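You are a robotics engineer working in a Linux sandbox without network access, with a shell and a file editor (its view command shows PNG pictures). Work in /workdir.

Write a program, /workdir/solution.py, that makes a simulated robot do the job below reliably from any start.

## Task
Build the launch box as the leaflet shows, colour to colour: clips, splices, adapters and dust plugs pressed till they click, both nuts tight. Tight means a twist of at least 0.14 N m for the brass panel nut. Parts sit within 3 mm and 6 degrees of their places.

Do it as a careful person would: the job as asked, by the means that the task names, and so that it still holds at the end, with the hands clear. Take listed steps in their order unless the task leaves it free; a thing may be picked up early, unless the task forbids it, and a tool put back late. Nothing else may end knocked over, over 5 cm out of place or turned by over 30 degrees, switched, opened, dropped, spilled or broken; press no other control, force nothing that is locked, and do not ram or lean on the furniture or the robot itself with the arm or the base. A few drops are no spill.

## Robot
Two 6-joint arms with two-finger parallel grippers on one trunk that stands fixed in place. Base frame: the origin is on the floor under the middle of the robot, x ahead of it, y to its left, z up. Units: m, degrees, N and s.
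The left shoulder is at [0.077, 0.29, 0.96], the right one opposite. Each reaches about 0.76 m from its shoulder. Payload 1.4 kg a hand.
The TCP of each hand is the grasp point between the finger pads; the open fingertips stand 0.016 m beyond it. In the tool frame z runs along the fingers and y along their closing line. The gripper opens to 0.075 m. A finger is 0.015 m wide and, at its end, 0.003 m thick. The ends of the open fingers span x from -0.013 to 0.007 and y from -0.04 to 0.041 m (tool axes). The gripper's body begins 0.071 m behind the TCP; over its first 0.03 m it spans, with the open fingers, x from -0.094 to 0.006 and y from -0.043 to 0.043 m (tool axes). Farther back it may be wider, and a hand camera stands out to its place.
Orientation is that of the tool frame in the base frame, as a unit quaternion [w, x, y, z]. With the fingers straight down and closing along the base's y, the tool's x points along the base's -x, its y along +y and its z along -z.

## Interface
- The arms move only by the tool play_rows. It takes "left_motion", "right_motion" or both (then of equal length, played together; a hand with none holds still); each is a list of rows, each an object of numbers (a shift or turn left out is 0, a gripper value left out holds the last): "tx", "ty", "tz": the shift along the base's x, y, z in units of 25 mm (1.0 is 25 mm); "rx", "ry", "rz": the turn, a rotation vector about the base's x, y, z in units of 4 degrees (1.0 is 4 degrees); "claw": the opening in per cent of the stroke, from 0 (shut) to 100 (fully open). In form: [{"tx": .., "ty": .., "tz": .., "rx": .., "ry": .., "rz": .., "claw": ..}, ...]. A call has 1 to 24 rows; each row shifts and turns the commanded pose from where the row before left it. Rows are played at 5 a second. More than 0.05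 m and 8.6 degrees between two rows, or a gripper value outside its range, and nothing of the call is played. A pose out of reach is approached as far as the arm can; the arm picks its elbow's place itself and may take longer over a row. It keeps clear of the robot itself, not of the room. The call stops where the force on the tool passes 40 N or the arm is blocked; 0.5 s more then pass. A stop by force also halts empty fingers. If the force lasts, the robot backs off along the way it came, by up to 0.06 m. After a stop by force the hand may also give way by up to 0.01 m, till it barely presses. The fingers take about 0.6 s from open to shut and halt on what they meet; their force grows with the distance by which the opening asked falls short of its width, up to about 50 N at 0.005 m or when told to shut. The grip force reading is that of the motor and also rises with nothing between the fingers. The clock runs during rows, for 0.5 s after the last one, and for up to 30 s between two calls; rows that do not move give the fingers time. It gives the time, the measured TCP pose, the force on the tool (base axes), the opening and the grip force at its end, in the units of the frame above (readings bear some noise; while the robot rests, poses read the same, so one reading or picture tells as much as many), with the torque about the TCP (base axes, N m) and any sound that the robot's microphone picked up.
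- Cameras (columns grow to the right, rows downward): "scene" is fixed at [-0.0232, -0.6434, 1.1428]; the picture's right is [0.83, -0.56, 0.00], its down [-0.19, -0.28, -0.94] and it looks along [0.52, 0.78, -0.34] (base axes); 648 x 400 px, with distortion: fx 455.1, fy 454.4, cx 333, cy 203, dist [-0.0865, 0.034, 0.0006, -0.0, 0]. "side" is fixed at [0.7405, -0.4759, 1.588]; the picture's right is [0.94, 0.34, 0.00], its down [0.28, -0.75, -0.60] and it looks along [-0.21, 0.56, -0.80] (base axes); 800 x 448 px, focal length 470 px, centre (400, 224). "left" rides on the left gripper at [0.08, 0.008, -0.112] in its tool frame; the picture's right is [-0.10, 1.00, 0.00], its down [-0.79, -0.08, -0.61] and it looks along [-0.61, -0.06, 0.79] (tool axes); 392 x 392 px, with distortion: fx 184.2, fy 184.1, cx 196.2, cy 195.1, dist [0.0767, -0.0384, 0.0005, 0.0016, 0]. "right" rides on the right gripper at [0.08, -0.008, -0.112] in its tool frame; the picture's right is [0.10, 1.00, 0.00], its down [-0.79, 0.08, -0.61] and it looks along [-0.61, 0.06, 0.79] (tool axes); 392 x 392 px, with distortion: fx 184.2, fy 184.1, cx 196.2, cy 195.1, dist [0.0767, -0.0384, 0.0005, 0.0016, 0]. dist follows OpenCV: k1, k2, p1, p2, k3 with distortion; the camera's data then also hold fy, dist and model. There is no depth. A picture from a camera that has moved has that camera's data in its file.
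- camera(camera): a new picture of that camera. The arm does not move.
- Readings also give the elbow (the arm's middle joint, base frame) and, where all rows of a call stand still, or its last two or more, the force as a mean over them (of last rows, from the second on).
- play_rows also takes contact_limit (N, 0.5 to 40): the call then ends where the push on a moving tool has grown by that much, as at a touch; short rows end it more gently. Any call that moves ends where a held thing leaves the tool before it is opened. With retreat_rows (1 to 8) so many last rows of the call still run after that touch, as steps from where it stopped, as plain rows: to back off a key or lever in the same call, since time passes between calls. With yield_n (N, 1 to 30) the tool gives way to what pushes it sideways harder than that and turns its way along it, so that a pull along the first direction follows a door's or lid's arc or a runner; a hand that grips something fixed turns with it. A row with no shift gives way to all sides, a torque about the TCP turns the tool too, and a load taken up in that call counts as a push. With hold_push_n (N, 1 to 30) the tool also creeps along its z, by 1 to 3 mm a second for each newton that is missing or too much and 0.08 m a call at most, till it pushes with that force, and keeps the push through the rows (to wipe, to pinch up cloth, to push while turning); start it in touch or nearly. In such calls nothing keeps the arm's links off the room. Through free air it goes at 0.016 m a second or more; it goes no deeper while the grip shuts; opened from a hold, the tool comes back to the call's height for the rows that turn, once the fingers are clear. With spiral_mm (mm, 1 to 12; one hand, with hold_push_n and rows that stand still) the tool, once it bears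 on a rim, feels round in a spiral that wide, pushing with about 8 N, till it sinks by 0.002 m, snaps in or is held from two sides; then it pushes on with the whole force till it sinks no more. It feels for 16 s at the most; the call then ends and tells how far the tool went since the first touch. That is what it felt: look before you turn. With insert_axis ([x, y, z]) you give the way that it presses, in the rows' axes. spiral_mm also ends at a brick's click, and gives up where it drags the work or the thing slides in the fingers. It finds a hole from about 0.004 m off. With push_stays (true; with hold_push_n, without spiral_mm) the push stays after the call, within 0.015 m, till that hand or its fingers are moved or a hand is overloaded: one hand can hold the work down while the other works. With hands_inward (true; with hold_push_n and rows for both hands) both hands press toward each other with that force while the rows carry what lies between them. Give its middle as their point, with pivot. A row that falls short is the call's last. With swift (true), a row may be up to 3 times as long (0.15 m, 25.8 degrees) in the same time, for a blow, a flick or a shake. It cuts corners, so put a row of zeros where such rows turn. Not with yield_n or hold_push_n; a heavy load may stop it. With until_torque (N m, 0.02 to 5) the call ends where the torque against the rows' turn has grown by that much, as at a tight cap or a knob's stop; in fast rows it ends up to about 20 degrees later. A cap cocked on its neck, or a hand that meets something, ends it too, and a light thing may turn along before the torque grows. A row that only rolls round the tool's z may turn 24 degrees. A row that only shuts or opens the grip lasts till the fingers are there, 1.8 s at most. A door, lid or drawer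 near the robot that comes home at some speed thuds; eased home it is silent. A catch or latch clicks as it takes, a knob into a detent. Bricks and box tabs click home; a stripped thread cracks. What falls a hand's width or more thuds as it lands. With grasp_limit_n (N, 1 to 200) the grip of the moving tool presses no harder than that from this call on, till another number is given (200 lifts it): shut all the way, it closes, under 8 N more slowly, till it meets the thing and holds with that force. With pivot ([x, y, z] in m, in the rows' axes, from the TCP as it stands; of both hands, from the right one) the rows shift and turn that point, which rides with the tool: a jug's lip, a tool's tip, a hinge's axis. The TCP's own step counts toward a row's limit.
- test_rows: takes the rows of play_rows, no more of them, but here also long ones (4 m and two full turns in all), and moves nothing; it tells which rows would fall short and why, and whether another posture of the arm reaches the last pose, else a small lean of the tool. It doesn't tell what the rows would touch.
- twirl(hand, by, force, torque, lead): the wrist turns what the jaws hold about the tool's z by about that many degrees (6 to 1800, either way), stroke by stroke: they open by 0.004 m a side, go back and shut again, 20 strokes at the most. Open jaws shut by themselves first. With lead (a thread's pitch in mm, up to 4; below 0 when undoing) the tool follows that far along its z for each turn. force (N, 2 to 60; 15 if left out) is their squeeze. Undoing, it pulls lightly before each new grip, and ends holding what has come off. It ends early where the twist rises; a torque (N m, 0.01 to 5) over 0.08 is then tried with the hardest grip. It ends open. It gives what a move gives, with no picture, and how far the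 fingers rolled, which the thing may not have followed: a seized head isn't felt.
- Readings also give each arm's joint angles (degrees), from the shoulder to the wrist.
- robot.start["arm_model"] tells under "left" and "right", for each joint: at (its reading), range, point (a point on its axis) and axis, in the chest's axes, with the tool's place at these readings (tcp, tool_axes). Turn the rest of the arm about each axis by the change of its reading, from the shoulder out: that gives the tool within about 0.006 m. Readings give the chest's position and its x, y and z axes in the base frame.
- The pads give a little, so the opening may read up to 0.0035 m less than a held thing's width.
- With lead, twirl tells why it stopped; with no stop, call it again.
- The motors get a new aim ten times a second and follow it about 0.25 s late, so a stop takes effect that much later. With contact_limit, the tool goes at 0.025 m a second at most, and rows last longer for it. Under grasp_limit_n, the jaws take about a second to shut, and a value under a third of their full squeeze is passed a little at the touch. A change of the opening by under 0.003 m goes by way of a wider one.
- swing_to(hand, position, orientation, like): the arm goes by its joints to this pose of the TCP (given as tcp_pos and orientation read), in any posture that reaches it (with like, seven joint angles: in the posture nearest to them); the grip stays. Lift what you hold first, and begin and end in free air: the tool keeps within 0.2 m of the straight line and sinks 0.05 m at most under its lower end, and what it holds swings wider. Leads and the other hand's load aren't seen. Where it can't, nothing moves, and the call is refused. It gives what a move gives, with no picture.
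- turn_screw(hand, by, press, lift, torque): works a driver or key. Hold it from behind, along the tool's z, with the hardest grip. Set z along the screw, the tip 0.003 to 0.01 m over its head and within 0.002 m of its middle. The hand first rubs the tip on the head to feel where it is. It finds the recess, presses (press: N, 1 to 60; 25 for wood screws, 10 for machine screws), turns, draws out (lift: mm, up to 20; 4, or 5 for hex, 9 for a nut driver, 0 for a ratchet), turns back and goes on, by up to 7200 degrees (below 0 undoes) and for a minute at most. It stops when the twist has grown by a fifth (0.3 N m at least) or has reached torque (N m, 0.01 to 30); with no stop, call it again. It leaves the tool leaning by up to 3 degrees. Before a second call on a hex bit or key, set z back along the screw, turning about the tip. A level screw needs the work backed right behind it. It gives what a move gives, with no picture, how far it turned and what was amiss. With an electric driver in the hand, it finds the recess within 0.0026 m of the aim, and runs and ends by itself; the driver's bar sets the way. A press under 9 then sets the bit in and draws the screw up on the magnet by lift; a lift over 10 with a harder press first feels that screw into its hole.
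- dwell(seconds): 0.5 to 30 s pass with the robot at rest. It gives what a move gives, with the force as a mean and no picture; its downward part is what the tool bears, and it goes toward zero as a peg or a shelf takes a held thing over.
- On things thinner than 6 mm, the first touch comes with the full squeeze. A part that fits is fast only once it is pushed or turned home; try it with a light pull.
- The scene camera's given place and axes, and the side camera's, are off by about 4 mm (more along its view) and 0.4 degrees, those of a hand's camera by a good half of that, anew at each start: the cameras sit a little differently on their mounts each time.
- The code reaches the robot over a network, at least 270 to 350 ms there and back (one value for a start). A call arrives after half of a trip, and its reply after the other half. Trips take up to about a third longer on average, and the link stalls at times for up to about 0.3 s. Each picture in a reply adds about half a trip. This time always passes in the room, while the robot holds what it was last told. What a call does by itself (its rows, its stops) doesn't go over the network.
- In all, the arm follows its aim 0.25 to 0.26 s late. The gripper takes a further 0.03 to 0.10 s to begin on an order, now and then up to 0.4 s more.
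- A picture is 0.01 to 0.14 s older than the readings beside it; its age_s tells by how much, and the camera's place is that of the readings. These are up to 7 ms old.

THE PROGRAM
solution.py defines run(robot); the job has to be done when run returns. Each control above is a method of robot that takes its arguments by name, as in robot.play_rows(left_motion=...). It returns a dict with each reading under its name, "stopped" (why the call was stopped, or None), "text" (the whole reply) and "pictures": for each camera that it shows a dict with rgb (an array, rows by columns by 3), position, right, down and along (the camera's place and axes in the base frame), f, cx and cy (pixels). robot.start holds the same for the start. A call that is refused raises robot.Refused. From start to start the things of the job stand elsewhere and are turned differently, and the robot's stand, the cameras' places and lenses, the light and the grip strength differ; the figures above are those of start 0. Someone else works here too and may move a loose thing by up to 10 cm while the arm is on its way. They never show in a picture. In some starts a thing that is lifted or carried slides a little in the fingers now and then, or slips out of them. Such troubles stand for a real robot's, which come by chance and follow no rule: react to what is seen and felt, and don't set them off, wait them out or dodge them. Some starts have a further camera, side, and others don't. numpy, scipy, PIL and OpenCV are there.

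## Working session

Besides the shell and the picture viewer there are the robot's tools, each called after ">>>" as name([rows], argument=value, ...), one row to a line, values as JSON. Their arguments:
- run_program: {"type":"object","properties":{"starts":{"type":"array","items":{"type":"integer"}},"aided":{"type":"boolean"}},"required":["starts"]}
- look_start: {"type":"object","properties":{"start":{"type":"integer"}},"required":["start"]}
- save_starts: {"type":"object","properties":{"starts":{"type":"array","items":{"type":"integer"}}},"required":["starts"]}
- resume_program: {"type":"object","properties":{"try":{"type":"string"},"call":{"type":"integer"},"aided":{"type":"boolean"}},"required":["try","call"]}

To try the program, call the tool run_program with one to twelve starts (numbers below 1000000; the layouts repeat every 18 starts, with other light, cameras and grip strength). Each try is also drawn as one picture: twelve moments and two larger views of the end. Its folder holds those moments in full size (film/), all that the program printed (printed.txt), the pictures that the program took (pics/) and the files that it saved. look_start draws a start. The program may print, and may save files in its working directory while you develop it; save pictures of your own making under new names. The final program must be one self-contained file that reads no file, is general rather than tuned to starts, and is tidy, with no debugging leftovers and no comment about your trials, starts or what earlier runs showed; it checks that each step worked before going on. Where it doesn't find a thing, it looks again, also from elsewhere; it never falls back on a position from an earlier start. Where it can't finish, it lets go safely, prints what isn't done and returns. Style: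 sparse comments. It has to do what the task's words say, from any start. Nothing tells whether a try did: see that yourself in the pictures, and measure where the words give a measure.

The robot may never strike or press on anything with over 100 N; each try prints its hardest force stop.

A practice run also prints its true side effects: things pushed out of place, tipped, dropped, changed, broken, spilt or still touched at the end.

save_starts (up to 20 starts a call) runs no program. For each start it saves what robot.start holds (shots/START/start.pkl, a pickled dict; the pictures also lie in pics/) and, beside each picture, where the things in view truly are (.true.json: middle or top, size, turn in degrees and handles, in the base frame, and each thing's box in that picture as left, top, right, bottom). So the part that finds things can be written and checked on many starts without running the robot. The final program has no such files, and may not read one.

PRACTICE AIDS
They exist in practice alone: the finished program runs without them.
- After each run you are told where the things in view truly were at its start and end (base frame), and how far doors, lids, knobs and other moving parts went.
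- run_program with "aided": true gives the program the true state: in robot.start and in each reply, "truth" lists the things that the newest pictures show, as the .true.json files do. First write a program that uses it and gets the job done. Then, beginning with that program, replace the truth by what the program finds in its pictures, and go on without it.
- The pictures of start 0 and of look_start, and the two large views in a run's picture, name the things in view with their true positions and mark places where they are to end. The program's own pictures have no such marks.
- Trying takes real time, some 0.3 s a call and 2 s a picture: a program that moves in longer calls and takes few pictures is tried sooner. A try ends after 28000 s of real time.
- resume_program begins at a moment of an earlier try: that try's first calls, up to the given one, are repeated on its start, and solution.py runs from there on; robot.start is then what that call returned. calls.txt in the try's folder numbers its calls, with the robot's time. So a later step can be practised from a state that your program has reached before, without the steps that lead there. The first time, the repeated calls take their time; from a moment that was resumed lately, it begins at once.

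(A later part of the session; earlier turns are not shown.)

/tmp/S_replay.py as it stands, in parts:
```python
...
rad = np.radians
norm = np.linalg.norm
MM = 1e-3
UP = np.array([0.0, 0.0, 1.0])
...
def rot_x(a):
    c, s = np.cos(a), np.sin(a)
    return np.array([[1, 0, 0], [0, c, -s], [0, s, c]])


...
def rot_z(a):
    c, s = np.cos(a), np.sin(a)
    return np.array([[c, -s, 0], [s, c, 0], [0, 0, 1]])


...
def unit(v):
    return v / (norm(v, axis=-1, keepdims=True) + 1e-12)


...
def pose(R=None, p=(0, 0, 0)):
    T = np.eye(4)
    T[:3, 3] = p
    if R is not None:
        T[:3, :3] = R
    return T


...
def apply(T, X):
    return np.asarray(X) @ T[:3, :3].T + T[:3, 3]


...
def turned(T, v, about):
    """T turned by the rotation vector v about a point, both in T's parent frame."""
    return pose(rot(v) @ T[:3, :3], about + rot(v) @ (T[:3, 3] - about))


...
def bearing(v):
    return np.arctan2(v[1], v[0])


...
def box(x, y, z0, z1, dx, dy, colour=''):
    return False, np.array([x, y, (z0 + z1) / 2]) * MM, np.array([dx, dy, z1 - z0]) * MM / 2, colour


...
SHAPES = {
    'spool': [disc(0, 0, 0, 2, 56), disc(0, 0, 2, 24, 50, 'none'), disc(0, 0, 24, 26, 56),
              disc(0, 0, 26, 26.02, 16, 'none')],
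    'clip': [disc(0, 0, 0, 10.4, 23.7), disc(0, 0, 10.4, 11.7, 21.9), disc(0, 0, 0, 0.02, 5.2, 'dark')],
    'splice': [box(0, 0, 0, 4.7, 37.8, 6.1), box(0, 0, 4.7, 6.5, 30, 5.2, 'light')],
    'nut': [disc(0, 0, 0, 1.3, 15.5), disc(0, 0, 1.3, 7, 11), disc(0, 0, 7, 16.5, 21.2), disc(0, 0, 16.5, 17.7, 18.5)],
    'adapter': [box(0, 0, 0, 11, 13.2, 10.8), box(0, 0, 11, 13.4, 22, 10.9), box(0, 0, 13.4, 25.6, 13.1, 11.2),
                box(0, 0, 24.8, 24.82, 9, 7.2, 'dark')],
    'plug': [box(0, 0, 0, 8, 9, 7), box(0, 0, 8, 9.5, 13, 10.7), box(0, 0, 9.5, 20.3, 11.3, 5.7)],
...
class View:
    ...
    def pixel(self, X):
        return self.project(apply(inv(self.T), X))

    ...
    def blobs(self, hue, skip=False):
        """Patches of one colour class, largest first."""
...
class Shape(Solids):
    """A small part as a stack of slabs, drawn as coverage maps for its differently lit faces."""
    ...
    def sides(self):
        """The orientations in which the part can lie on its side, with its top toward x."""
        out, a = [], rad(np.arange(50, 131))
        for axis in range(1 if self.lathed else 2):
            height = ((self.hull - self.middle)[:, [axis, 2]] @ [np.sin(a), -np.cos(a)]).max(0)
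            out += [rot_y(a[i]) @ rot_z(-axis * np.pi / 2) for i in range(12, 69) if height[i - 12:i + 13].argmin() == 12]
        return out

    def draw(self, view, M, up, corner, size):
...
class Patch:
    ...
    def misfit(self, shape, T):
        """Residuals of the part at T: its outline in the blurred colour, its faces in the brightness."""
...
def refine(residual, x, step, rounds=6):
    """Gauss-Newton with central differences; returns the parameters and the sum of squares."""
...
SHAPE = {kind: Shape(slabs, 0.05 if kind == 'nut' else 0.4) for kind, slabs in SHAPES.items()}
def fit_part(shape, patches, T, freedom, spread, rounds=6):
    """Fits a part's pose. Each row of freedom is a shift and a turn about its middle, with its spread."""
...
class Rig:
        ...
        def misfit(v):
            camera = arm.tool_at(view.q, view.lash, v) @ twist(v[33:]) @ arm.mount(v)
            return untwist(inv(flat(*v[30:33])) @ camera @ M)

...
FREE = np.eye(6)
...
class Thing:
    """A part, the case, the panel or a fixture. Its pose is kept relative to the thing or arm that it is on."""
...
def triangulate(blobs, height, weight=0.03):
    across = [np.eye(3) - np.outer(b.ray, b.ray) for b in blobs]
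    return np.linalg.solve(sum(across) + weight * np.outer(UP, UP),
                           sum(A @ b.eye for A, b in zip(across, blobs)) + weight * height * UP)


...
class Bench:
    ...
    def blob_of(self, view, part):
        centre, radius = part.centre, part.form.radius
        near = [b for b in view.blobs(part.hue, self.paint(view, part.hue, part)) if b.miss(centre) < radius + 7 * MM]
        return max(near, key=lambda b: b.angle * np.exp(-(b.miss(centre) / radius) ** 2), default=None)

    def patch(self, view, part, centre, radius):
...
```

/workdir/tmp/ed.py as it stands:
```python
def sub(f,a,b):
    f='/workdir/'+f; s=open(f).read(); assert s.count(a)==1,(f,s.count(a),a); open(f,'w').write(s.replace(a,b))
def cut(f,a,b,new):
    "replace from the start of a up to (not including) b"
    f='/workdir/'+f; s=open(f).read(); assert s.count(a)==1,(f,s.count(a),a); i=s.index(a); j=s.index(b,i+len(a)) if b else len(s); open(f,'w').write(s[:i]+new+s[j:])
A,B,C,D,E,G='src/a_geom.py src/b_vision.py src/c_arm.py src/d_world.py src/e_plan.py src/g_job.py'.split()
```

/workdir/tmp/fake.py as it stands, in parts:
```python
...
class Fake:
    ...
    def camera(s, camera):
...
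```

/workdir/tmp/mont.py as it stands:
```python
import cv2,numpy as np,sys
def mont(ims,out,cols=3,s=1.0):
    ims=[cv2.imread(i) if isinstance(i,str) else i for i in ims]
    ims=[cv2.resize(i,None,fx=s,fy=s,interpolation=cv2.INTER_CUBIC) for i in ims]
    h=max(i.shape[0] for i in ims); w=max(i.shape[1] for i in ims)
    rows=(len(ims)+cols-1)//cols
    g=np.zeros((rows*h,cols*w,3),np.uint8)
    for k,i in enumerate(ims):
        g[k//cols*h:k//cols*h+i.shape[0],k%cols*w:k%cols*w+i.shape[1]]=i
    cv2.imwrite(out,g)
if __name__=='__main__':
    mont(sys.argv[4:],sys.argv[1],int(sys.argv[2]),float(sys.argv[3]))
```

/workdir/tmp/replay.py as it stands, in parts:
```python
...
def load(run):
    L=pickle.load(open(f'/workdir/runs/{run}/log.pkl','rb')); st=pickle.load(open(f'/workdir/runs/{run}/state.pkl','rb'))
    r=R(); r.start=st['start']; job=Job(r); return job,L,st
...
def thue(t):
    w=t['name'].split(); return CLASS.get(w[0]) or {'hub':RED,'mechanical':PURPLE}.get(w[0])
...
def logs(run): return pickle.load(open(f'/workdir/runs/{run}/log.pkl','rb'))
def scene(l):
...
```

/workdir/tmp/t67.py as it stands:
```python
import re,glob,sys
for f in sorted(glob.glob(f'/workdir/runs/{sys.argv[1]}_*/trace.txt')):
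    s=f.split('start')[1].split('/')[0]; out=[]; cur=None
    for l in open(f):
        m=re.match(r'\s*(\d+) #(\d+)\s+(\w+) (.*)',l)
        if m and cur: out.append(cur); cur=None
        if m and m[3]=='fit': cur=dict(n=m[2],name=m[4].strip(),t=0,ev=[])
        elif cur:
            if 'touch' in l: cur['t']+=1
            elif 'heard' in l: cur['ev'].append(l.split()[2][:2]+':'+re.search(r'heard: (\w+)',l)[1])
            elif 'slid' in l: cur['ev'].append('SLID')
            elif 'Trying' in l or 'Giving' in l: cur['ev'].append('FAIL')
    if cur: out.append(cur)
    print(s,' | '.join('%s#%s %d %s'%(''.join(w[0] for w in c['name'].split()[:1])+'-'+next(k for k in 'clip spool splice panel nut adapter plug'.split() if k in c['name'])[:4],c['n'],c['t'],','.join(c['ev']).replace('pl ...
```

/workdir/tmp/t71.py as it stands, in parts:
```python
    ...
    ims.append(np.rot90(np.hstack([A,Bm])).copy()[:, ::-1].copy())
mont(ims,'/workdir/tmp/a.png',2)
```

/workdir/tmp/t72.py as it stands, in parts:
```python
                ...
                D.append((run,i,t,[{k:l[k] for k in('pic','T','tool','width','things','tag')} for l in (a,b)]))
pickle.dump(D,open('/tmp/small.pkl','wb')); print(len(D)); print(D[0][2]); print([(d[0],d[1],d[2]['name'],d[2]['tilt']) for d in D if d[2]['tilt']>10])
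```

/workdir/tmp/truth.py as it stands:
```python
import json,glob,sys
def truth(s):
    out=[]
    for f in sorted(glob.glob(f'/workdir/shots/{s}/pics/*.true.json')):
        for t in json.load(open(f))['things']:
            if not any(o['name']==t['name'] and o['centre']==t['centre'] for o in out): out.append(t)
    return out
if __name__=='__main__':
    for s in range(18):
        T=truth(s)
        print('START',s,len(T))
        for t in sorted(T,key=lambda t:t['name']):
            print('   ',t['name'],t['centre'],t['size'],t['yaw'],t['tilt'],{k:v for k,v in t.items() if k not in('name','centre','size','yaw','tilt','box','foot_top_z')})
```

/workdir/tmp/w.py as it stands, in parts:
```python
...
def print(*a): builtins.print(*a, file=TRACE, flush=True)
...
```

```bash
cd /workdir/tmp; cat > t73.py <<'E'
from replay import *
D=pickle.load(open('/tmp/small.pkl','rb')); out=[]
k=int(sys.argv[1])
for run,i,t,ls in D[k::2]:
    sc=[scene(l) for l in ls]; b=sc[0][0]; views=[s[1] for s in sc]
    c=np.array(t['centre']); hue=thue(t); kind='adapter' if 'adapter' in t['name'] else 'plug'
    b.parts=[p for p in b.parts if not(p.hue==hue and norm(p.centre-c)<.025)]
    part=Thing(kind,hue,pose(p=c)); b.parts.append(part); blobs=[b.blob_of(v,part) for v in views]
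    if None in blobs: continue
    X=triangulate(blobs,c[2],.003); patches=[b.patch(v,part,X,SHAPE['adapter'].radius+3*MM) for v in views]; res={}
    full=rad(np.arange(0,360,22.5))
    for kd in ('adapter','plug'):
        shape=SHAPE[kd]
        fit=lambda T:fit_part(shape,patches,T,FREE[[0,1,2,5]],np.repeat([.01,.5],3)[[0,1,2,5]],4)
        for n,R in enumerate([np.eye(3),rot_x(np.pi)]+shape.sides()):
            trials=[pose(rot_z(a)@R,X-rot_z(a)@R@shape.middle) for a in (full if n>1 else full[:8])]
            T=min(trials,key=lambda T:sum(np.sum(p.misfit(shape,T)**2) for p in patches))
            T,cost=fit(T); res[kd,n,0]=cost,T
            if n>1:
                T2,c2=fit(turned(T,UP*np.pi,apply(T,shape.middle))); res[kd,n,1]=c2,T2
    out.append((run,i,t,kind,res,[unit(X-v.T[:3,3]) for v in views]))
pickle.dump(out,open(f'/tmp/small_res{k}.pkl','wb'))
E
export OMP_NUM_THREADS=1 OPENBLAS_NUM_THREADS=1; time (python3 t73.py 0 & python3 t73.py 1; wait); cat > t74.py <<'E'
from replay import *
out=sum((pickle.load(open(f'/tmp/small_res{k}.pkl','rb')) for k in (0,1)),[]); out.sort(key=lambda o:o[:2])
for kind in ('adapter','plug'):
    print(kind,[np.degrees(np.arccos(R[2,2])).round() for R in SHAPE[kind].sides()])
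    U=[o for o in out if o[3]==kind and o[2]['tilt']<5]
    r=np.array([o[4][kind,1,0][0]/o[4][kind,0,0][0] for o in U]); print(' upright: over/up',len(r),np.percentile(r,[0,2,10,50,90]))
    r=np.array([min(v[0] for k,v in o[4].items() if k[1]>1)/o[4][kind,0,0][0] for o in U]); print(' upright: lying/up',np.percentile(r,[0,2,10,50,90]))
    r=np.array([min(v[0] for k,v in o[4].items() if k[0]!=kind)/o[4][kind,0,0][0] for o in U]); print(' upright: other/up',np.percentile(r,[0,2,10,50,90]))
for run,i,t,kind,res,rays in out:
    if t['tilt']>10:
        m=min(v[0] for v in res.values()); print(run,i,t['name'],t['tilt'],t['yaw'],'best %.3f'%m,' '.join('%s%d%d:%.2f(%.0f)'%(k[0][0],k[1],k[2],v[0]/m,np.degrees(bearing(v[1][:3,2]))) for k,v in res.items() if v[0]/m<1.7))
E
python3 t74.py
```

```text
adapter [np.float64(68.0), np.float64(110.0), np.float64(90.0)]
 upright: over/up 98 [1.01 1.03 1.16 1.52 1.95]
 upright: lying/up [ 1.33  1.53  2.39  4.54 10.96]
 upright: other/up [ 1.33  1.72  3.32  6.55 16.3 ]
plug [np.float64(94.0), np.float64(103.0)]
 upright: over/up 92 [0.9  1.04 1.23 2.34 4.  ]
 upright: lying/up [ 0.97  1.09  1.95  5.58 15.12]
 upright: other/up [ 1.07  1.11  2.01 10.01 25.4 ]
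027_start13 139 blue dust plug 93 -32.0 best 0.009 p20:1.00(148)
027_start16 153 blue dust plug 93 46.0 best 0.007 p20:1.00(-135)
027_start16 157 blue dust plug 93 39.0 best 0.010 p20:1.00(-141)
028_start9 60 green dust plug 102 -83.0 best 0.005 p30:1.00(-173)
030_start27 67 beige dust plug 102 62.0 best 0.006 p30:1.00(153)
030_start27 71 beige dust plug 102 119.0 best 0.006 p30:1.00(-150)
031_start13 324 green dust plug 102 -111.0 best 0.020 a00:1.46(0) a10:1.41(74) p30:1.00(160)
031_start13 329 green dust plug 102 -111.0 best 0.012 p30:1.00(160)
031_start6 123 beige panel adapter 89 17.0 best 0.035 a40:1.00(-73) a41:1.04(107)
032_start6 240 beige panel adapter 89 17.0 best 0.024 a40:1.00(-73) a41:1.12(107)
032_start6 244 beige panel adapter 89 17.0 best 0.036 a40:1.00(-73) a41:1.08(108)
032_start6 250 beige panel adapter 89 18.0 best 0.038 a40:1.00(-72) a41:1.09(108)
032_start6 256 beige panel adapter 89 21.0 best 0.036 a40:1.00(-69) a41:1.04(111)
032_start6 262 beige panel adapter 89 7.0 best 0.033 a40:1.09(97) a41:1.00(-83)
032_start6 268 beige panel adapter 89 7.0 best 0.025 a40:1.00(-83) a41:1.12(97)
032_start6 274 beige panel adapter 180 78.0 best 0.006 a10:1.00(-12)
032_start6 334 beige panel adapter 180 -139.0 best 0.009 a00:1.58(0) a10:1.00(-47) a40:1.65(-139) a41:1.67(40)
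032_start6 392 beige panel adapter 180 -124.0 best 0.008 a10:1.00(-34)
032_start8 388 blue dust plug 93 79.0 best 0.009 p20:1.00(-101)
032_start8 421 beige dust plug 102 -20.0 best 0.008 p30:1.00(-110)
real	1m17.893s
user	2m31.473s
sys	0m0.577s
```

```bash
cd /workdir/tmp; cat > t75.py <<'E'
from replay import *
from mont import mont
L=logs('032_start6'); ims=[]
for i in range(240,274):
    l=L[i]; b,v,arm=scene(l); p=min([p for p in b.parts if p.hue==3 and p.kind=='adapter'],key=lambda p:norm(p.centre-[.46,.025,.75]))
    u=v.pixel(p.centre); h=22
    if not((u>h).all() and (u<392-h).all()): continue
    u=u.astype(int); im=cv2.resize(np.uint8(v.rgb[u[1]-h:u[1]+h,u[0]-h:u[0]+h]),None,fx=5,fy=5,interpolation=cv2.INTER_CUBIC)[...,::-1].copy()
    e=unit(v.T[:3,3]-p.centre); ax=rot_z(rad(-75))[:,0]
    cv2.putText(im,"%d %s end %.2f up %.2f"%(i,l['tag'].split()[-1][:4],e@ax,e[2]),(3,14),0,.45,(0,0,255),1); ims.append(im)
mont(ims,'/workdir/tmp/a.png',7)
E
python3 t75.py
```

```text
(no output)
```

View /workdir/tmp/a.png

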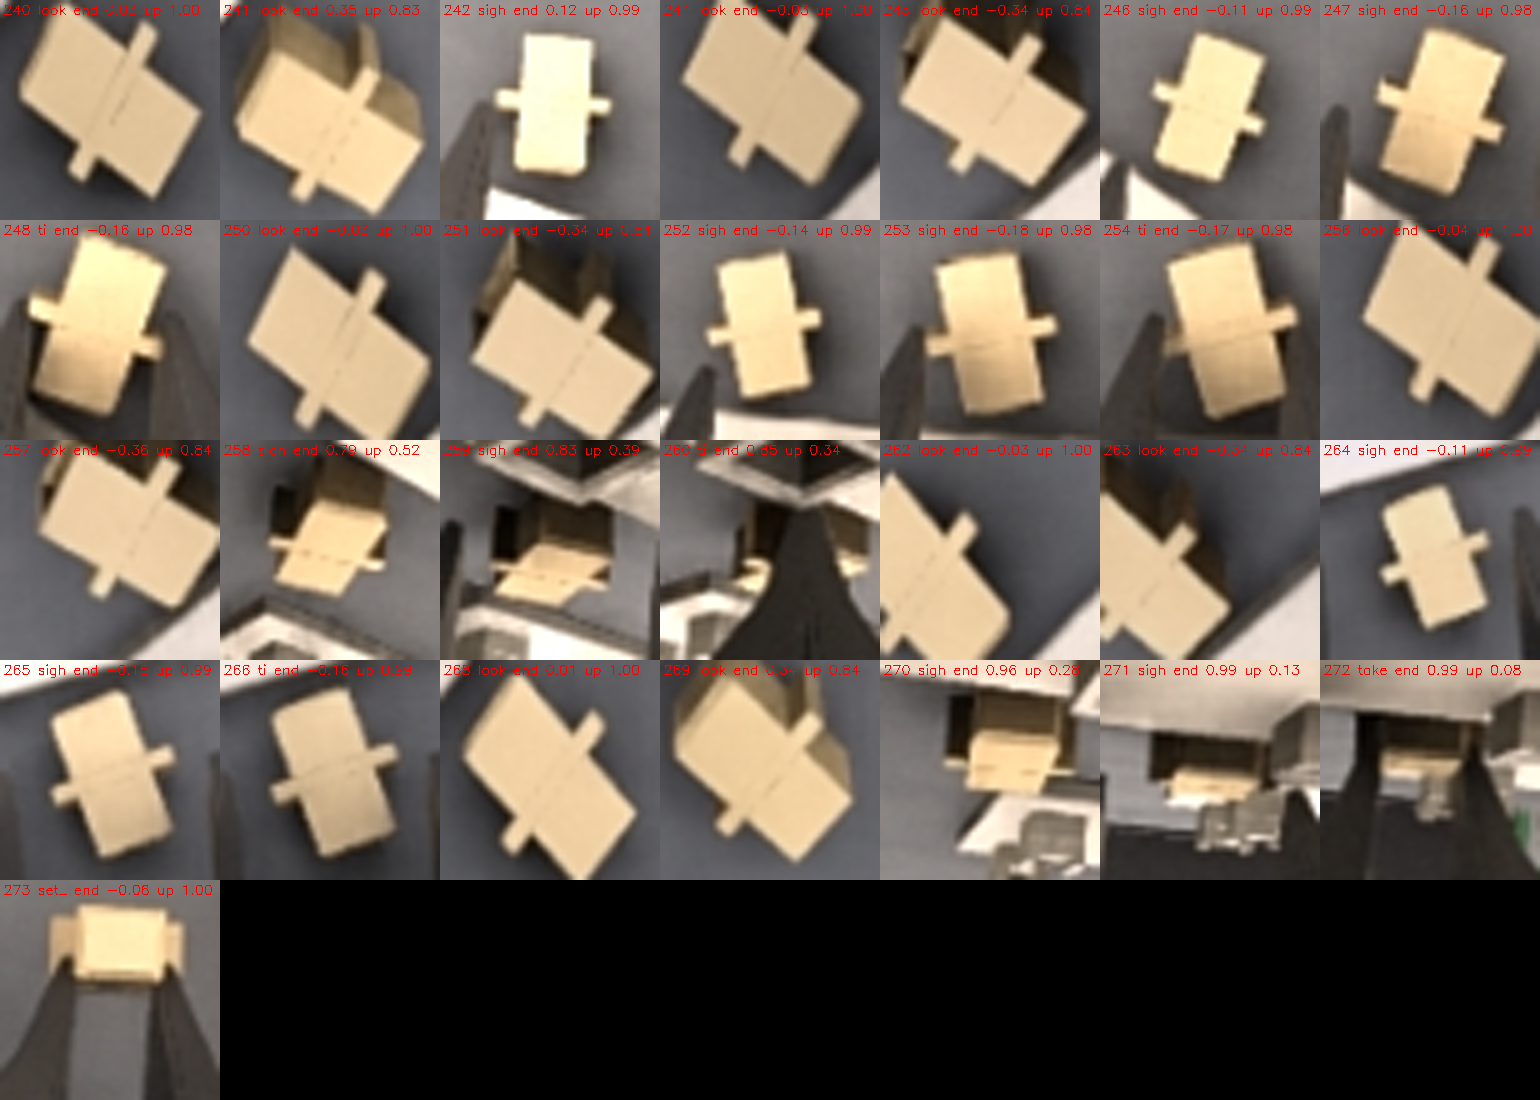

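```bash
cd /workdir/tmp; cat > t76.py <<'E'
from replay import *
L=logs('032_start6')
base=SHAPES['adapter']
variants={'old':base,
 'ch0.7':[box(0,0,0,.8,12.2,9.8),box(0,0,.8,11,13.2,10.8)]+base[1:],
 'ch1.4':[box(0,0,0,.7,11.4,9.0),box(0,0,.7,1.4,12.6,10.2),box(0,0,1.4,11,13.2,10.8)]+base[1:]}
for name,sl in variants.items():
  shape=Shape(sl,.4); R=shape.sides()[-1]
  for idx in ([240,241],[244,245],[250,251],[256,257],[262,263],[268,269],[256,257,258],[268,269,270]):
    sc=[scene(L[i]) for i in idx]; b=sc[0][0]; views=[s[1] for s in sc]
    c=np.array([.460,.025,.746]); b.parts=[p for p in b.parts if not(p.hue==3 and norm(p.centre-c)<.025)]
    part=Thing('adapter',3,pose(p=c-shape.middle)); b.parts.append(part); blobs=[b.blob_of(v,part) for v in views]
    X=triangulate(blobs[:2],c[2],.003); patches=[b.patch(v,part,X,shape.radius+3*MM) for v in views]; res=[]
    for a in (100,-80):
        T=pose(rot_z(rad(a))@R,X-rot_z(rad(a))@R@shape.middle)
        T,cost=fit_part(shape,patches,T,FREE[[0,1,2,5]],np.repeat([.01,.5],3)[[0,1,2,5]],6); res.append(cost)
    print(name,idx,'right %.4f wrong/right %.2f'%(res[0],res[1]/res[0]))
E
python3 t76.py
```

```text
old [240, 241] right 0.0275 wrong/right 0.89
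old [244, 245] right 0.0383 wrong/right 0.93
old [250, 251] right 0.0410 wrong/right 0.92
old [256, 257] right 0.0374 wrong/right 0.96
old [262, 263] right 0.0359 wrong/right 0.92
old [268, 269] right 0.0278 wrong/right 0.89
old [256, 257, 258] right 0.0511 wrong/right 0.99
old [268, 269, 270] right 0.0693 wrong/right 0.95
ch0.7 [240, 241] right 0.0278 wrong/right 0.87
ch0.7 [244, 245] right 0.0383 wrong/right 0.94
ch0.7 [250, 251] right 0.0417 wrong/right 0.90
ch0.7 [256, 257] right 0.0379 wrong/right 0.97
ch0.7 [262, 263] right 0.0364 wrong/right 0.92
ch0.7 [268, 269] right 0.0286 wrong/right 0.85
ch0.7 [256, 257, 258] right 0.0514 wrong/right 1.02
ch0.7 [268, 269, 270] right 0.0687 wrong/right 0.94
ch1.4 [240, 241] right 0.0287 wrong/right 0.84
ch1.4 [244, 245] right 0.0383 wrong/right 0.95
ch1.4 [250, 251] right 0.0424 wrong/right 0.90
ch1.4 [256, 257] right 0.0382 wrong/right 0.99
ch1.4 [262, 263] right 0.0367 wrong/right 0.93
ch1.4 [268, 269] right 0.0296 wrong/right 0.81
ch1.4 [256, 257, 258] right 0.0512 wrong/right 1.06
ch1.4 [268, 269, 270] right 0.0696 wrong/right 0.92
```

```bash
cd /workdir/tmp; cat > t77.py <<'E'
from replay import *
from mont import mont
L=logs('032_start6'); shape=SHAPE['adapter']; R=shape.sides()[-1]; ims=[]
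for idx in ([240,241],[244,245]):
    sc=[scene(L[i]) for i in idx]; b=sc[0][0]; views=[s[1] for s in sc]
    c=np.array([.460,.025,.746]); b.parts=[p for p in b.parts if not(p.hue==3 and norm(p.centre-c)<.025)]
    part=Thing('adapter',3,pose(p=c-shape.middle)); b.parts.append(part); blobs=[b.blob_of(v,part) for v in views]
    X=triangulate(blobs[:2],c[2],.003); patches=[b.patch(v,part,X,shape.radius+3*MM) for v in views]; Ts=[]
    for a in (100,-80):
        T=pose(rot_z(rad(a))@R,X-rot_z(rad(a))@R@shape.middle)
        Ts.append(fit_part(shape,patches,T,FREE[[0,1,2,5]],np.repeat([.01,.5],3)[[0,1,2,5]],6)[0])
    for p in patches:
        w=np.s_[p.corner[1]:p.corner[1]+p.size[1],p.corner[0]:p.corner[0]+p.size[0]]
        def up(im): return cv2.resize(np.uint8(np.clip(im,0,255)),(230,230),interpolation=cv2.INTER_NEAREST)
        ims.append(up(p.view.rgb[w][...,::-1]))
        for T in Ts:
            r=p.misfit(shape,T); n=p.use.sum(); A_=np.zeros(p.use.shape); A_[p.use]=r[:n]; B_=np.zeros(p.use.shape); B_[p.inner]=r[n:]
            print(idx,'tint %.1f light %.1f'%((r[:n]**2).sum(),(r[n:]**2).sum()))
            f=shape.draw(p.view,p.camera@T,T[2,:3],p.corner,p.size)
            ims+= [up(f[...,:3]*255),up(np.dstack([128+300*A_]*3)),up(np.dstack([128+300*B_]*3))]
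mont(ims,'/workdir/tmp/a.png',7)
E
python3 t77.py
```

```text
[240, 241] tint 26.1 light 0.3
[240, 241] tint 22.1 light 0.2
[240, 241] tint 24.5 light 0.7
[240, 241] tint 22.7 light 0.9
[244, 245] tint 25.2 light 0.1
[244, 245] tint 21.8 light 0.2
[244, 245] tint 40.7 light 1.1
[244, 245] tint 39.8 light 0.8
```

View /workdir/tmp/a.png

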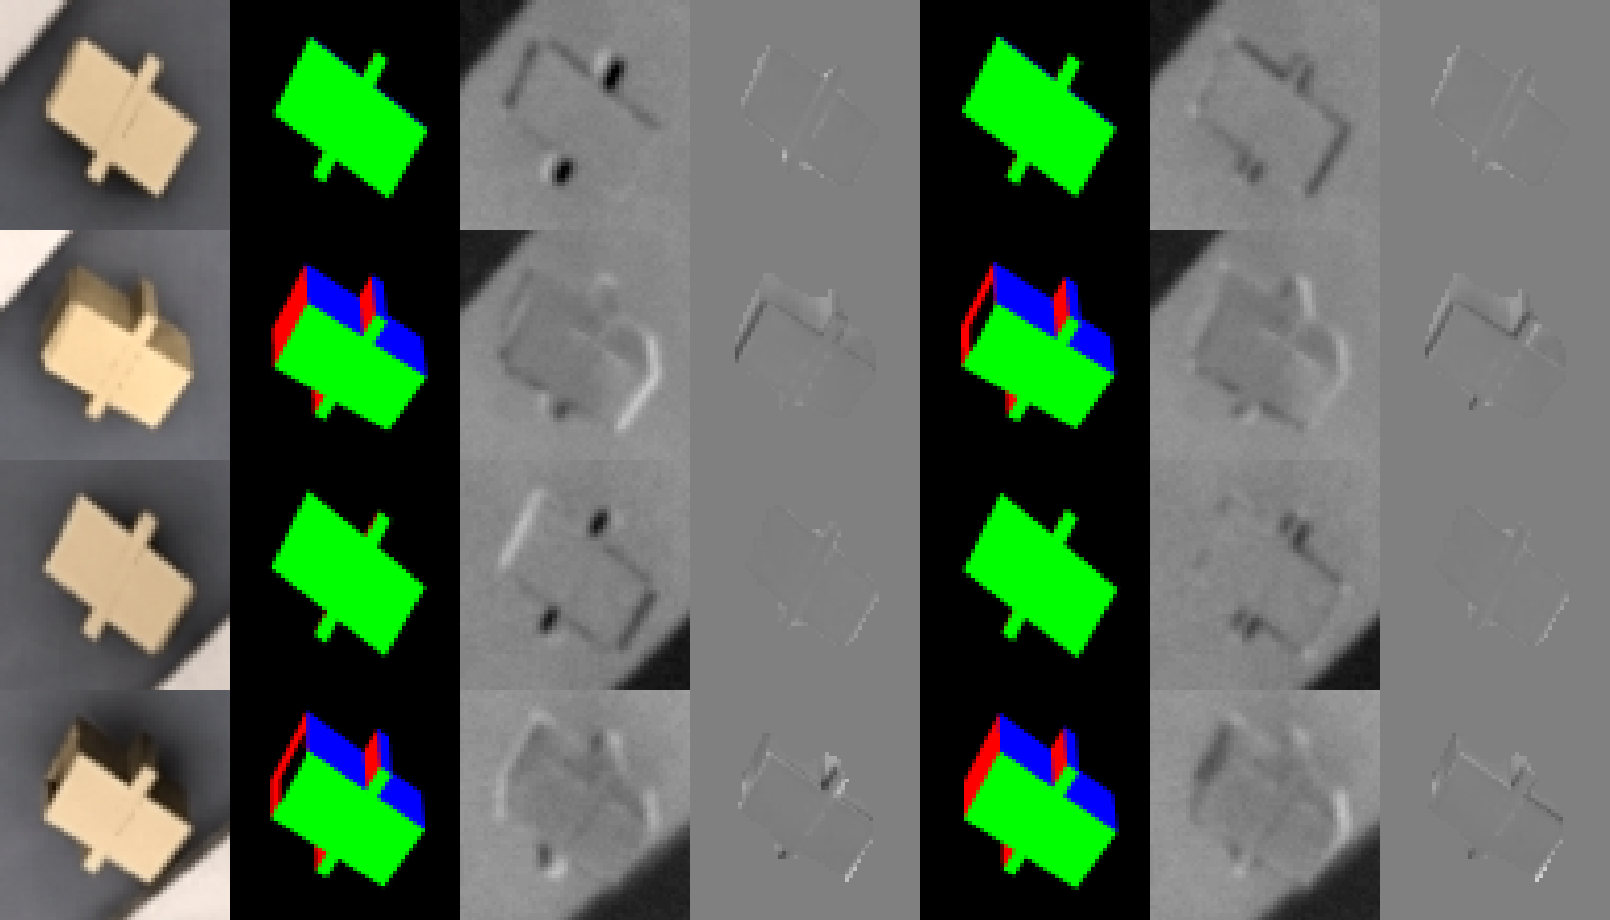

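```bash
cd /workdir/tmp; cat > t78.py <<'E'
from replay import *
L=logs('032_start6'); sets=[]
def mk(v):
    f,t,u,c,w,fw=v
    return Shape([box(0,0,0,.9,w-2*c,10.8-2*c),box(0,0,.9,f,w,10.8),box(0,0,f,f+t,fw,10.9),box(0,0,f+t,f+t+u,w,11.2),box(0,0,f+t+u-.8,f+t+u-.78,9,7.2,'dark')],.4)
v0=np.array([11,2.4,12.2,.4,13.1,22]); shape=mk(v0); R=shape.sides()[-1]
for idx in ([240,241],[244,245],[250,251],[268,269]):
    sc=[scene(L[i]) for i in idx]; b=sc[0][0]; views=[s[1] for s in sc]
    c=np.array([.460,.025,.746]); b.parts=[p for p in b.parts if not(p.hue==3 and norm(p.centre-c)<.025)]
    part=Thing('adapter',3,pose(p=c-shape.middle)); b.parts.append(part); blobs=[b.blob_of(v,part) for v in views]
    X=triangulate(blobs[:2],c[2],.003)
    for v in views:
        p=b.patch(v,part,X,shape.radius+3*MM); T=pose(rot_z(rad(100))@R,X-rot_z(rad(100))@R@shape.middle); T[2,3]=X[2]
        if v is views[0]:
            ps=[b.patch(w,part,X,shape.radius+3*MM) for w in views]; T0=fit_part(shape,ps,T,FREE[[0,1,2,5]],np.repeat([.01,.5],3)[[0,1,2,5]],6)[0]
        sets.append([p,T0])
v=v0
for it in range(3):
    sh=mk(v)
    for s in sets: s[1]=fit_part(sh,[s[0]],s[1],FREE[[0,1,5]],[.01,.01,.5],4)[0]
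    def res(x):
        sh=mk(x[:6]); return np.concatenate([p.misfit(sh,T@pose(p=UP*x[6]*MM)) for p,T in sets])
    x,c=refine(res,np.r_[v,0],np.full(7,.25),4); v=x[:6]; print(x,c,v[:3].sum())
    for s in sets: s[1]=s[1]@pose(p=UP*x[6]*MM)
E
python3 t78.py; python3 -c "
from truth import truth
print([t for t in truth(6) if 'adapter' in t['name']][:2])"; grep -h "sunk" ../runs/032_start{3,15,17}/trace.txt | tail -30 | cut -c1-150
```

```text
[11.91  3.05 10.85  1.   13.3  21.4  -0.55] 205.75893914587914 25.80733539265537
[11.91  3.05 10.85  1.   13.3  21.4   0.  ] 204.7838456755158 25.80733539265537
[11.91  3.05 10.85  1.   13.3  21.4   0.  ] 204.7617224074667 25.80733539265537
[{'name': 'blue panel adapter', 'centre': [0.696, -0.118, 0.753], 'size': [0.022, 0.011, 0.026], 'yaw': -169.0, 'tilt': 0, 'foot_top_z': [0.74, 0.766]}, {'name': 'green panel adapter', 'centre': [0.377, 0.266, 0.753], 'size': [0.022, 0.011, 0.026], 'yaw': 35.0, 'tilt': 0, 'foot_top_z': [0.74, 0.766], 'box': [206, 128, 217, 140]}]
         touch 1 aim [0. 0.] at [0.18 0.03] out [-0.27  0.96] rot [-0.16  0.59  0.51] sunk 2.4 F [-0.8 -0.8  1.8] J6 66
         touch 1 aim [0. 0.] at [1.92 0.48] out [-0.04 -1.  ] rot [-0.21 -0.35 -0.29] sunk 2.7 F [-4.5 -2.5  4.6] J6 -83
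         touch 2 aim [-0.25 -0.  ] at [ 1.27 -0.16] out [-0.02 -1.  ] rot [-0.55 -0.04  0.73] sunk 4.7 F [-0.9 -0.8  3.6] J6 -85
         touch 3 aim [-0.5  0. ] at [-0.18 -0.07] out [-0.05 -1.  ] rot [-0.8   0.32 -0.35] sunk 5.3 F [-3.8 -0.8  2.5] J6 -83
         touch 4 aim [-0.75 -0.  ] at [-0.29 -0.05] out [-0.04 -1.  ] rot [-1.1   0.36  0.13] sunk 5.4 F [-2.7 -0.7  2.5] J6 -84
         touch 1 aim [0. 0.] at [ 0.65 -0.75] out [-0.14  0.99] rot [ 0.41 -0.44 -0.23] sunk 4.8 F [-2.1  0.3  3.6] J6 72
         touch 2 aim [-0.25  0.25] at [-1.19 -0.5 ] out [-0.16  0.99] rot [ 0.11 -0.52  0.77] sunk 6.2 F [-0.5  0.5  2.8] J6 71
         touch 1 aim [0. 0.] at [ 1.17 -0.77] out [-0.05  1.  ] rot [-0.45  1.35 -0.02] sunk 2.2 F [-3.  -1.6  3.9] J6 78
         touch 1 aim [0. 0.] at [ 0.37 -0.35] out [-0.06  1.  ] rot [-0.43 -2.47  0.38] sunk 3.4 F [-7.7 -2.9  1.2] J6 78
         touch 1 aim [0. 0.] at [-0.95 -0.98] out [-0.04  1.  ] rot [-0.72  0.02 -0.3 ] sunk -0.1 F [-4.6 -1.5  4. ] J6 78
         touch 1 aim [0. 0.] at [-0.87 -0.12] out [-0.06  1.  ] rot [-0.31 -1.82  0.07] sunk 2.3 F [-4.9 -0.2  2.8] J6 77
         touch 1 aim [0. 0.] at [0.76 0.18] out [-0.04  1.  ] rot [-0.78 -0.22  0.01] sunk 7.1 F [-1.2 -0.1  1.4] J6 78
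         touch 1 aim [0. 0.] at [-0.7   0.25] out [ 0.21 -0.98] rot [ 0.02  0.12 -0.3 ] sunk 1.8 F [-0.6 -1.2  4.5] J6 -99
         touch 1 aim [0. 0.] at [-0.54  0.04] out [ 0.11 -0.99] rot [-0.72 -0.05 -0.05] sunk 1.4 F [-4.7  0.2  4.5] J6 -93
         touch 1 aim [0. 0.] at [ 0.12 -0.67] out [-0.09 -1.  ] rot [0.03 0.16 0.49] sunk 1.6 F [-3.9 -1.   5.7] J6 -81
         touch 2 aim [-0.25  0.  ] at [ 0.16 -0.02] out [-0.11 -0.99] rot [-0.32  0.23 -0.5 ] sunk 6.1 F [-1.4 -0.9  1.4] J6 -80
         touch 1 aim [0. 0.] at [-0.6  -0.12] out [ 0. -1.] rot [ 0.01 -0.03  0.74] sunk 5.1 F [-3.1 -2.2  2.6] J6 -86
         touch 1 aim [0. 0.] at [ 1.77 -0.49] out [-0.08  1.  ] rot [ 0.03 -0.26 -0.38] sunk 0.4 F [-6.9 -0.6  3.7] J6 76
         touch 2 aim [0. 0.] at [ 0.1  -0.47] out [-0.1   0.99] rot [ 0.44 -0.28  0.87] sunk 7.8 F [ 4.2  1.  -0.1] J6 74
         touch 1 aim [0. 0.] at [1.86 0.19] out [-0.17  0.99] rot [-0.46 -0.29 -0.33] sunk 0.6 F [-2.8 -1.   3.6] J6 70
         touch 2 aim [0. 0.] at [ 0.69 -0.5 ] out [-0.19  0.98] rot [-0.5  -0.42  0.53] sunk 0.9 F [ 1.  -0.9  2. ] J6 69
         touch 3 aim [-0.25  0.  ] at [ 1.6  -0.07] out [-0.17  0.99] rot [-0.27 -0.65 -0.58] sunk 0.3 F [-2.  -0.5  3.2] J6 71
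         touch 4 aim [-0.25 -0.  ] at [-1.21  0.95] out [-0.19  0.98] rot [-0.62  0.01  0.23] sunk 0.7 F [-1.1  1.   3.2] J6 70
         touch 5 aim [-0.25  0.  ] at [-0.82 -0.39] out [-0.17  0.99] rot [-0.   -0.59 -1.01] sunk 1.1 F [-8.   0.5  3.5] J6 71
         touch 6 aim [-0.    0.25] at [0.52 0.08] out [-0.19  0.98] rot [-0.22 -0.37  0.54] sunk 1.0 F [-5.2 -0.3  2.5] J6 69
         touch 7 aim [-0.26  0.5 ] at [-0.04 -0.25] out [-0.2   0.98] rot [ 0.1  -0.29  0.77] sunk 5.5 F [-7.3 -0.4  0.9] J6 69
         touch 1 aim [0. 0.] at [-0.27  0.12] out [-0.1  -0.99] rot [ 0.28  0.06 -0.1 ] sunk 7.4 F [-1.5 -1.3  2.3] J6 -80
         touch 1 aim [0. 0.] at [ 0.16 -0.11] out [-0.01 -1.  ] rot [-0.2   0.07 -0.42] sunk 4.5 F [-2.5 -1.1  2.1] J6 -85
         touch 1 aim [0. 0.] at [ 0.24 -0.28] out [-0.08  1.  ] rot [ 0.32 -0.18 -0.93] sunk 6.5 F [-3.5 -2.   0.9] J6 76
         touch 1 aim [0. 0.] at [-0.28 -0.84] out [-0.17  0.98] rot [-0.12 -0.25 -0.4 ] sunk 2.5 F [-5.   0.3  1.7] J6 70
```

```bash
cd /workdir/tmp; cp /tmp/small_res0.pkl /tmp/old0.pkl; cp /tmp/small_res1.pkl /tmp/old1.pkl; python3 - <<'E'
from ed import *
sub(B,"""    'adapter': [box(0, 0, 0, 11, 13.2, 10.8), box(0, 0, 11, 13.4, 22, 10.9), box(0, 0, 13.4, 25.6, 13.1, 11.2),
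                box(0, 0, 24.8, 24.82, 9, 7.2, 'dark')],""","""    'adapter': [box(0, 0, 0, 0.9, 11.6, 9.4), box(0, 0, 0.9, 11.9, 13.2, 10.8), box(0, 0, 11.9, 14.9, 21.7, 10.9),
                box(0, 0, 14.9, 25.8, 13.1, 11.2), box(0, 0, 25, 25.02, 9, 7.2, 'dark')],""")
E
export OMP_NUM_THREADS=1 OPENBLAS_NUM_THREADS=1; time (python3 t73.py 0 & python3 t73.py 1; wait); python3 t74.py; python3 - <<'E'
from replay import *
n=sum((pickle.load(open(f'/tmp/small_res{k}.pkl','rb')) for k in (0,1)),[]); o=sum((pickle.load(open(f'/tmp/old{k}.pkl','rb')) for k in (0,1)),[])
r=np.array([[a[4]['adapter',0,0][0]/b[4]['adapter',0,0][0],*(a[4]['adapter',0,0][1]-b[4]['adapter',0,0][1])[:3,3]*1e3,(a[4]['adapter',0,0][1][2,3]-a[2]['foot_top_z'][0])*1e3] for a,b in zip(n,o) if a[3]=='adapter' and a[2]['tilt']<5])
print(np.percentile(r,[5,25,50,75,95],axis=0))
E
```

```text
adapter [np.float64(69.0), np.float64(111.0), np.float64(90.0)]
 upright: over/up 98 [1.   1.01 1.17 1.59 1.99]
 upright: lying/up [ 1.27  1.58  2.43  4.83 11.91]
 upright: other/up [ 1.39  1.79  3.45  6.73 17.62]
plug [np.float64(94.0), np.float64(103.0)]
 upright: over/up 92 [0.9  1.02 1.23 2.33 4.  ]
 upright: lying/up [ 0.97  1.09  1.94  5.56 15.  ]
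 upright: other/up [ 1.06  1.1   2.02  9.63 24.31]
027_start13 139 blue dust plug 93 -32.0 best 0.009 p20:1.00(148)
027_start16 153 blue dust plug 93 46.0 best 0.007 p20:1.00(-135)
027_start16 157 blue dust plug 93 39.0 best 0.010 p20:1.00(-141)
028_start9 60 green dust plug 102 -83.0 best 0.005 p30:1.00(-173)
030_start27 67 beige dust plug 102 62.0 best 0.006 p30:1.00(153)
030_start27 71 beige dust plug 102 119.0 best 0.006 p30:1.00(-150)
031_start13 324 green dust plug 102 -111.0 best 0.020 a00:1.41(0) a10:1.38(73) p30:1.00(160)
031_start13 329 green dust plug 102 -111.0 best 0.012 p30:1.00(160)
031_start6 123 beige panel adapter 89 17.0 best 0.036 a40:1.00(108) a41:1.01(-72)
032_start6 240 beige panel adapter 89 17.0 best 0.024 a40:1.00(107) a41:1.04(-73)
032_start6 244 beige panel adapter 89 17.0 best 0.037 a40:1.00(107) a41:1.07(-72)
032_start6 250 beige panel adapter 89 18.0 best 0.039 a40:1.00(107) a41:1.04(-72)
032_start6 256 beige panel adapter 89 21.0 best 0.034 a40:1.00(111) a41:1.05(-69)
032_start6 262 beige panel adapter 89 7.0 best 0.032 a40:1.09(-83) a41:1.00(97)
032_start6 268 beige panel adapter 89 7.0 best 0.025 a40:1.00(97) a41:1.02(-83)
032_start6 274 beige panel adapter 180 78.0 best 0.007 a10:1.00(-12)
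032_start6 334 beige panel adapter 180 -139.0 best 0.010 a00:1.55(0) a10:1.00(-48) a21:1.63(-139) a30:1.69(41) a40:1.59(-139) a41:1.64(40)
032_start6 392 beige panel adapter 180 -124.0 best 0.008 a00:1.68(0) a10:1.00(-34)
032_start8 388 blue dust plug 93 79.0 best 0.009 p20:1.00(-100)
032_start8 421 beige dust plug 102 -20.0 best 0.008 p30:1.00(-110)
[[ 0.8  -0.15 -0.1  -0.67 -3.66]
 [ 0.89 -0.07 -0.04 -0.56 -1.82]
 [ 0.95 -0.03 -0.02 -0.44 -0.85]
 [ 0.99 -0.01  0.02 -0.32  0.08]
 [ 1.04  0.04  0.15 -0.17  1.64]]
real	1m12.215s
user	2m21.874s
sys	0m0.993s
```

```bash
cd /workdir; for s in 2 9; do n=$(grep -n "case is not where" runs/032_start$s/trace.txt | head -1 | cut -d: -f1); sed -n "$((n-16)),$((n+3))p" runs/032_start$s/trace.txt | cut -c1-170; echo; done; cd tmp; python3 t67.py 032 | tail -20 | cut -c1-220
```

```text
         touch 1 aim [0. 0.] at [0.27 0.56] out [-0.17 -0.99] rot [-0.1  -0.09  0.39] sunk 5.7 F [-2.4 -0.6  2.4] J6 -76
  ! 303 play_rows None ['heard: snap']
  437 #306 do splice 1
  437 #306  inspect splice/7(430,-42,-2.0 y0 t0)
            -> True splice/7(430,-43,0.0 y96 t0)
  449 #312  shift splice/7(430,-43,0.0 y96 t0)
  449 #312   take right splice/7(430,-43,0.0 y96 t0) G(c0.3 p10 o22)
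             -> width 5.3 grip [ 1.5   0.22  2.22 -0.   -0.59  0.  ]
  474 #325   set_down right 
  485 #334  inspect splice/7(349,36,0.0 y118 t0)
            -> True splice/7(350,35,0.0 y118 t0)
  498 #339  take left splice/7(350,35,0.0 y118 t0) G(c4.2 p0 o22)
            -> width 5.3 grip [-0.9  -0.09  2.12 -0.    0.83  0.  ]
  513 #350  fit splice 1
         touch 1 aim [0. 0.] at [-0.44 -0.27] out [-0.56 -0.83] rot [-0.11  0.55  0.7 ] sunk 4.9 F [-0.5  0.7  3.6] J6 -52
            weak case 0.35 pic 113
Trying again: the case is not where it was.
  547 #375 set_down left 
  564 #386 do splice 1
  564 #386  bring_case 

         touch 1 aim [0. 0.] at [-1.1  -0.15] out [-0.5  -0.87] rot [-0.23  0.29  0.76] sunk 0.6 F [-2.9 -3.2  4. ] J6 -52
  ! 558 play_rows None ['heard: snap']
  851 #561 do splice 2
  851 #561  inspect splice/7(455,315,1.4 y0 t0)
            -> True splice/7(457,318,0.0 y78 t0)
  858 #565  take left splice/7(457,318,0.0 y78 t0) G(c4.6 p0 o22)
            -> width 5.5 grip [-1.33  0.3   2.48 -0.   -0.28  0.  ]
  878 #579  fit splice 2
         touch 1 aim [0. 0.] at [ 1.9  -0.13] out [-0.34 -0.94] rot [-0.76  0.1  -0.03] sunk 3.6 F [-0.8  0.2  3.9] J6 -62
         touch 2 aim [-0.25  0.  ] at [ 1.76 -0.17] out [-0.33 -0.94] rot [-0.87  0.24 -0.07] sunk 3.7 F [-2.3 -0.5  2.1] J6 -62
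         touch 3 aim [-0.25  0.  ] at [ 0.36 -0.12] out [-0.34 -0.94] rot [-0.82 -0.15 -0.49] sunk 5.3 F [-5.1 -1.8  2.3] J6 -61
         touch 4 aim [-0.75 -0.  ] at [-1.65 -0.6 ] out [-0.34 -0.94] rot [-0.65 -0.33  0.09] sunk 4.1 F [1.4 0.  2.2] J6 -62
  ! 641 play_rows None ['heard: snap']
  ! 642 swing_to None ['heard: pop']
  ! 643 swing_to None ['heard: snap']
            weak case 0.58 pic 176
Trying again: the case is not where it was.
  972 #652 set_down left 
  ! 653 play_rows None ['heard: pop']
  ! 662 play_rows None ['heard: pop']

10 y-spoo#149 1  | o-spoo#186 1  | c-clip#226 1 S | c-clip#286 0 FAIL | c-clip#315 1 S | s-spli#377 1 S | s-spli#452 3 S | p-pane#523 1  | n-nut#556 1  | n-nut#674 1  | b-adap#843 1 S | g-adap#901 1 S | b-adap#952 1 S | 
11 y-spoo#201 1  | o-spoo#236 1  | c-clip#326 1 S | c-clip#386 1 S | s-spli#420 1 sw:snap | s-spli#459 1 S | p-pane#495 1  | n-nut#523 1  | n-nut#712 1  | b-adap#868 1 S | g-adap#933 1 S | b-adap#996 1 S | t-adap#1057 3 
13 y-spoo#144 1  | o-spoo#184 1  | c-clip#221 1 S | c-clip#256 0 FAIL | c-clip#281 1 S | s-spli#345 1 S | s-spli#411 1 S | p-pane#447 1  | n-nut#503 1  | n-nut#643 1  | b-adap#800 2 S | g-adap#869 1 S | b-adap#942 1 S | 
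15 y-spoo#167 1  | o-spoo#198 1  | c-clip#234 1 S | c-clip#293 0 FAIL | c-clip#322 1 S | s-spli#350 2 S | s-spli#405 1 S | p-pane#433 2  | n-nut#499 1  | n-nut#652 1  | b-adap#802 1 S | g-adap#860 14 SLID,FAIL | g-adap#1
17 y-spoo#190 1  | o-spoo#223 1  | c-clip#257 1 S | c-clip#298 1 S | s-spli#360 4 S,sw:pop,S | s-spli#467 2 S | p-pane#521 5  | n-nut#623 1  | n-nut#784 1  | b-adap#935 2 S | g-adap#1004 1 S | b-adap#1074 2 S | t-adap#11
2 y-spoo#156 2  | o-spoo#202 1  | c-clip#235 2 S | c-clip#287 1 S | s-spli#350 1 FAIL
3 y-spoo#141 1  | o-spoo#182 1  | c-clip#212 1 S | c-clip#302 1 S | s-spli#371 1 sw:snap | s-spli#427 1 S | p-pane#478 1  | n-nut#510 1  | n-nut#670 1  | b-adap#817 7 SLID,S | g-adap#993 1 S | b-adap#1067 1 S | t-adap#11
5 y-spoo#191 1  | o-spoo#227 1  | c-clip#272 1 S | c-clip#312 2 S | s-spli#387 1 S
6 y-spoo#195 3  | o-spoo#257 1  | c-clip#293 1 S | c-clip#362 1 S | s-spli#415 1 sw:snap,S | s-spli#478 1 S | p-pane#524 1  | n-nut#592 1  | n-nut#754 1  | b-adap#921 2 S | g-adap#979 3 S | b-adap#1198 14 FAIL | b-adap#1
7 y-spoo#147 1  | o-spoo#184 1  | c-clip#247 1 S | c-clip#344 1 S | s-spli#378 1 sw:snap | s-spli#442 14 SLID,FAIL | s-spli#691 1 sw:snap | p-pane#728 2  | n-nut#764 1  | n-nut#925 1  | b-adap#1049 1 S | g-adap#1137 14 S
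8 y-spoo#164 1  | o-spoo#202 1  | c-clip#246 1 S | c-clip#286 1 S | s-spli#341 0 FAIL | s-spli#374 2 S | s-spli#453 2 S | p-pane#514 1  | n-nut#549 1  | n-nut#713 1  | b-adap#871 1 S | g-adap#939 1 S | b-adap#1042 14 SLI
9 y-spoo#321 1  | o-spoo#354 1  | c-clip#411 1 S | c-clip#480 1 S | s-spli#535 1 S | s-spli#579 4 S,sw:pop,sw:snap,FAIL
```

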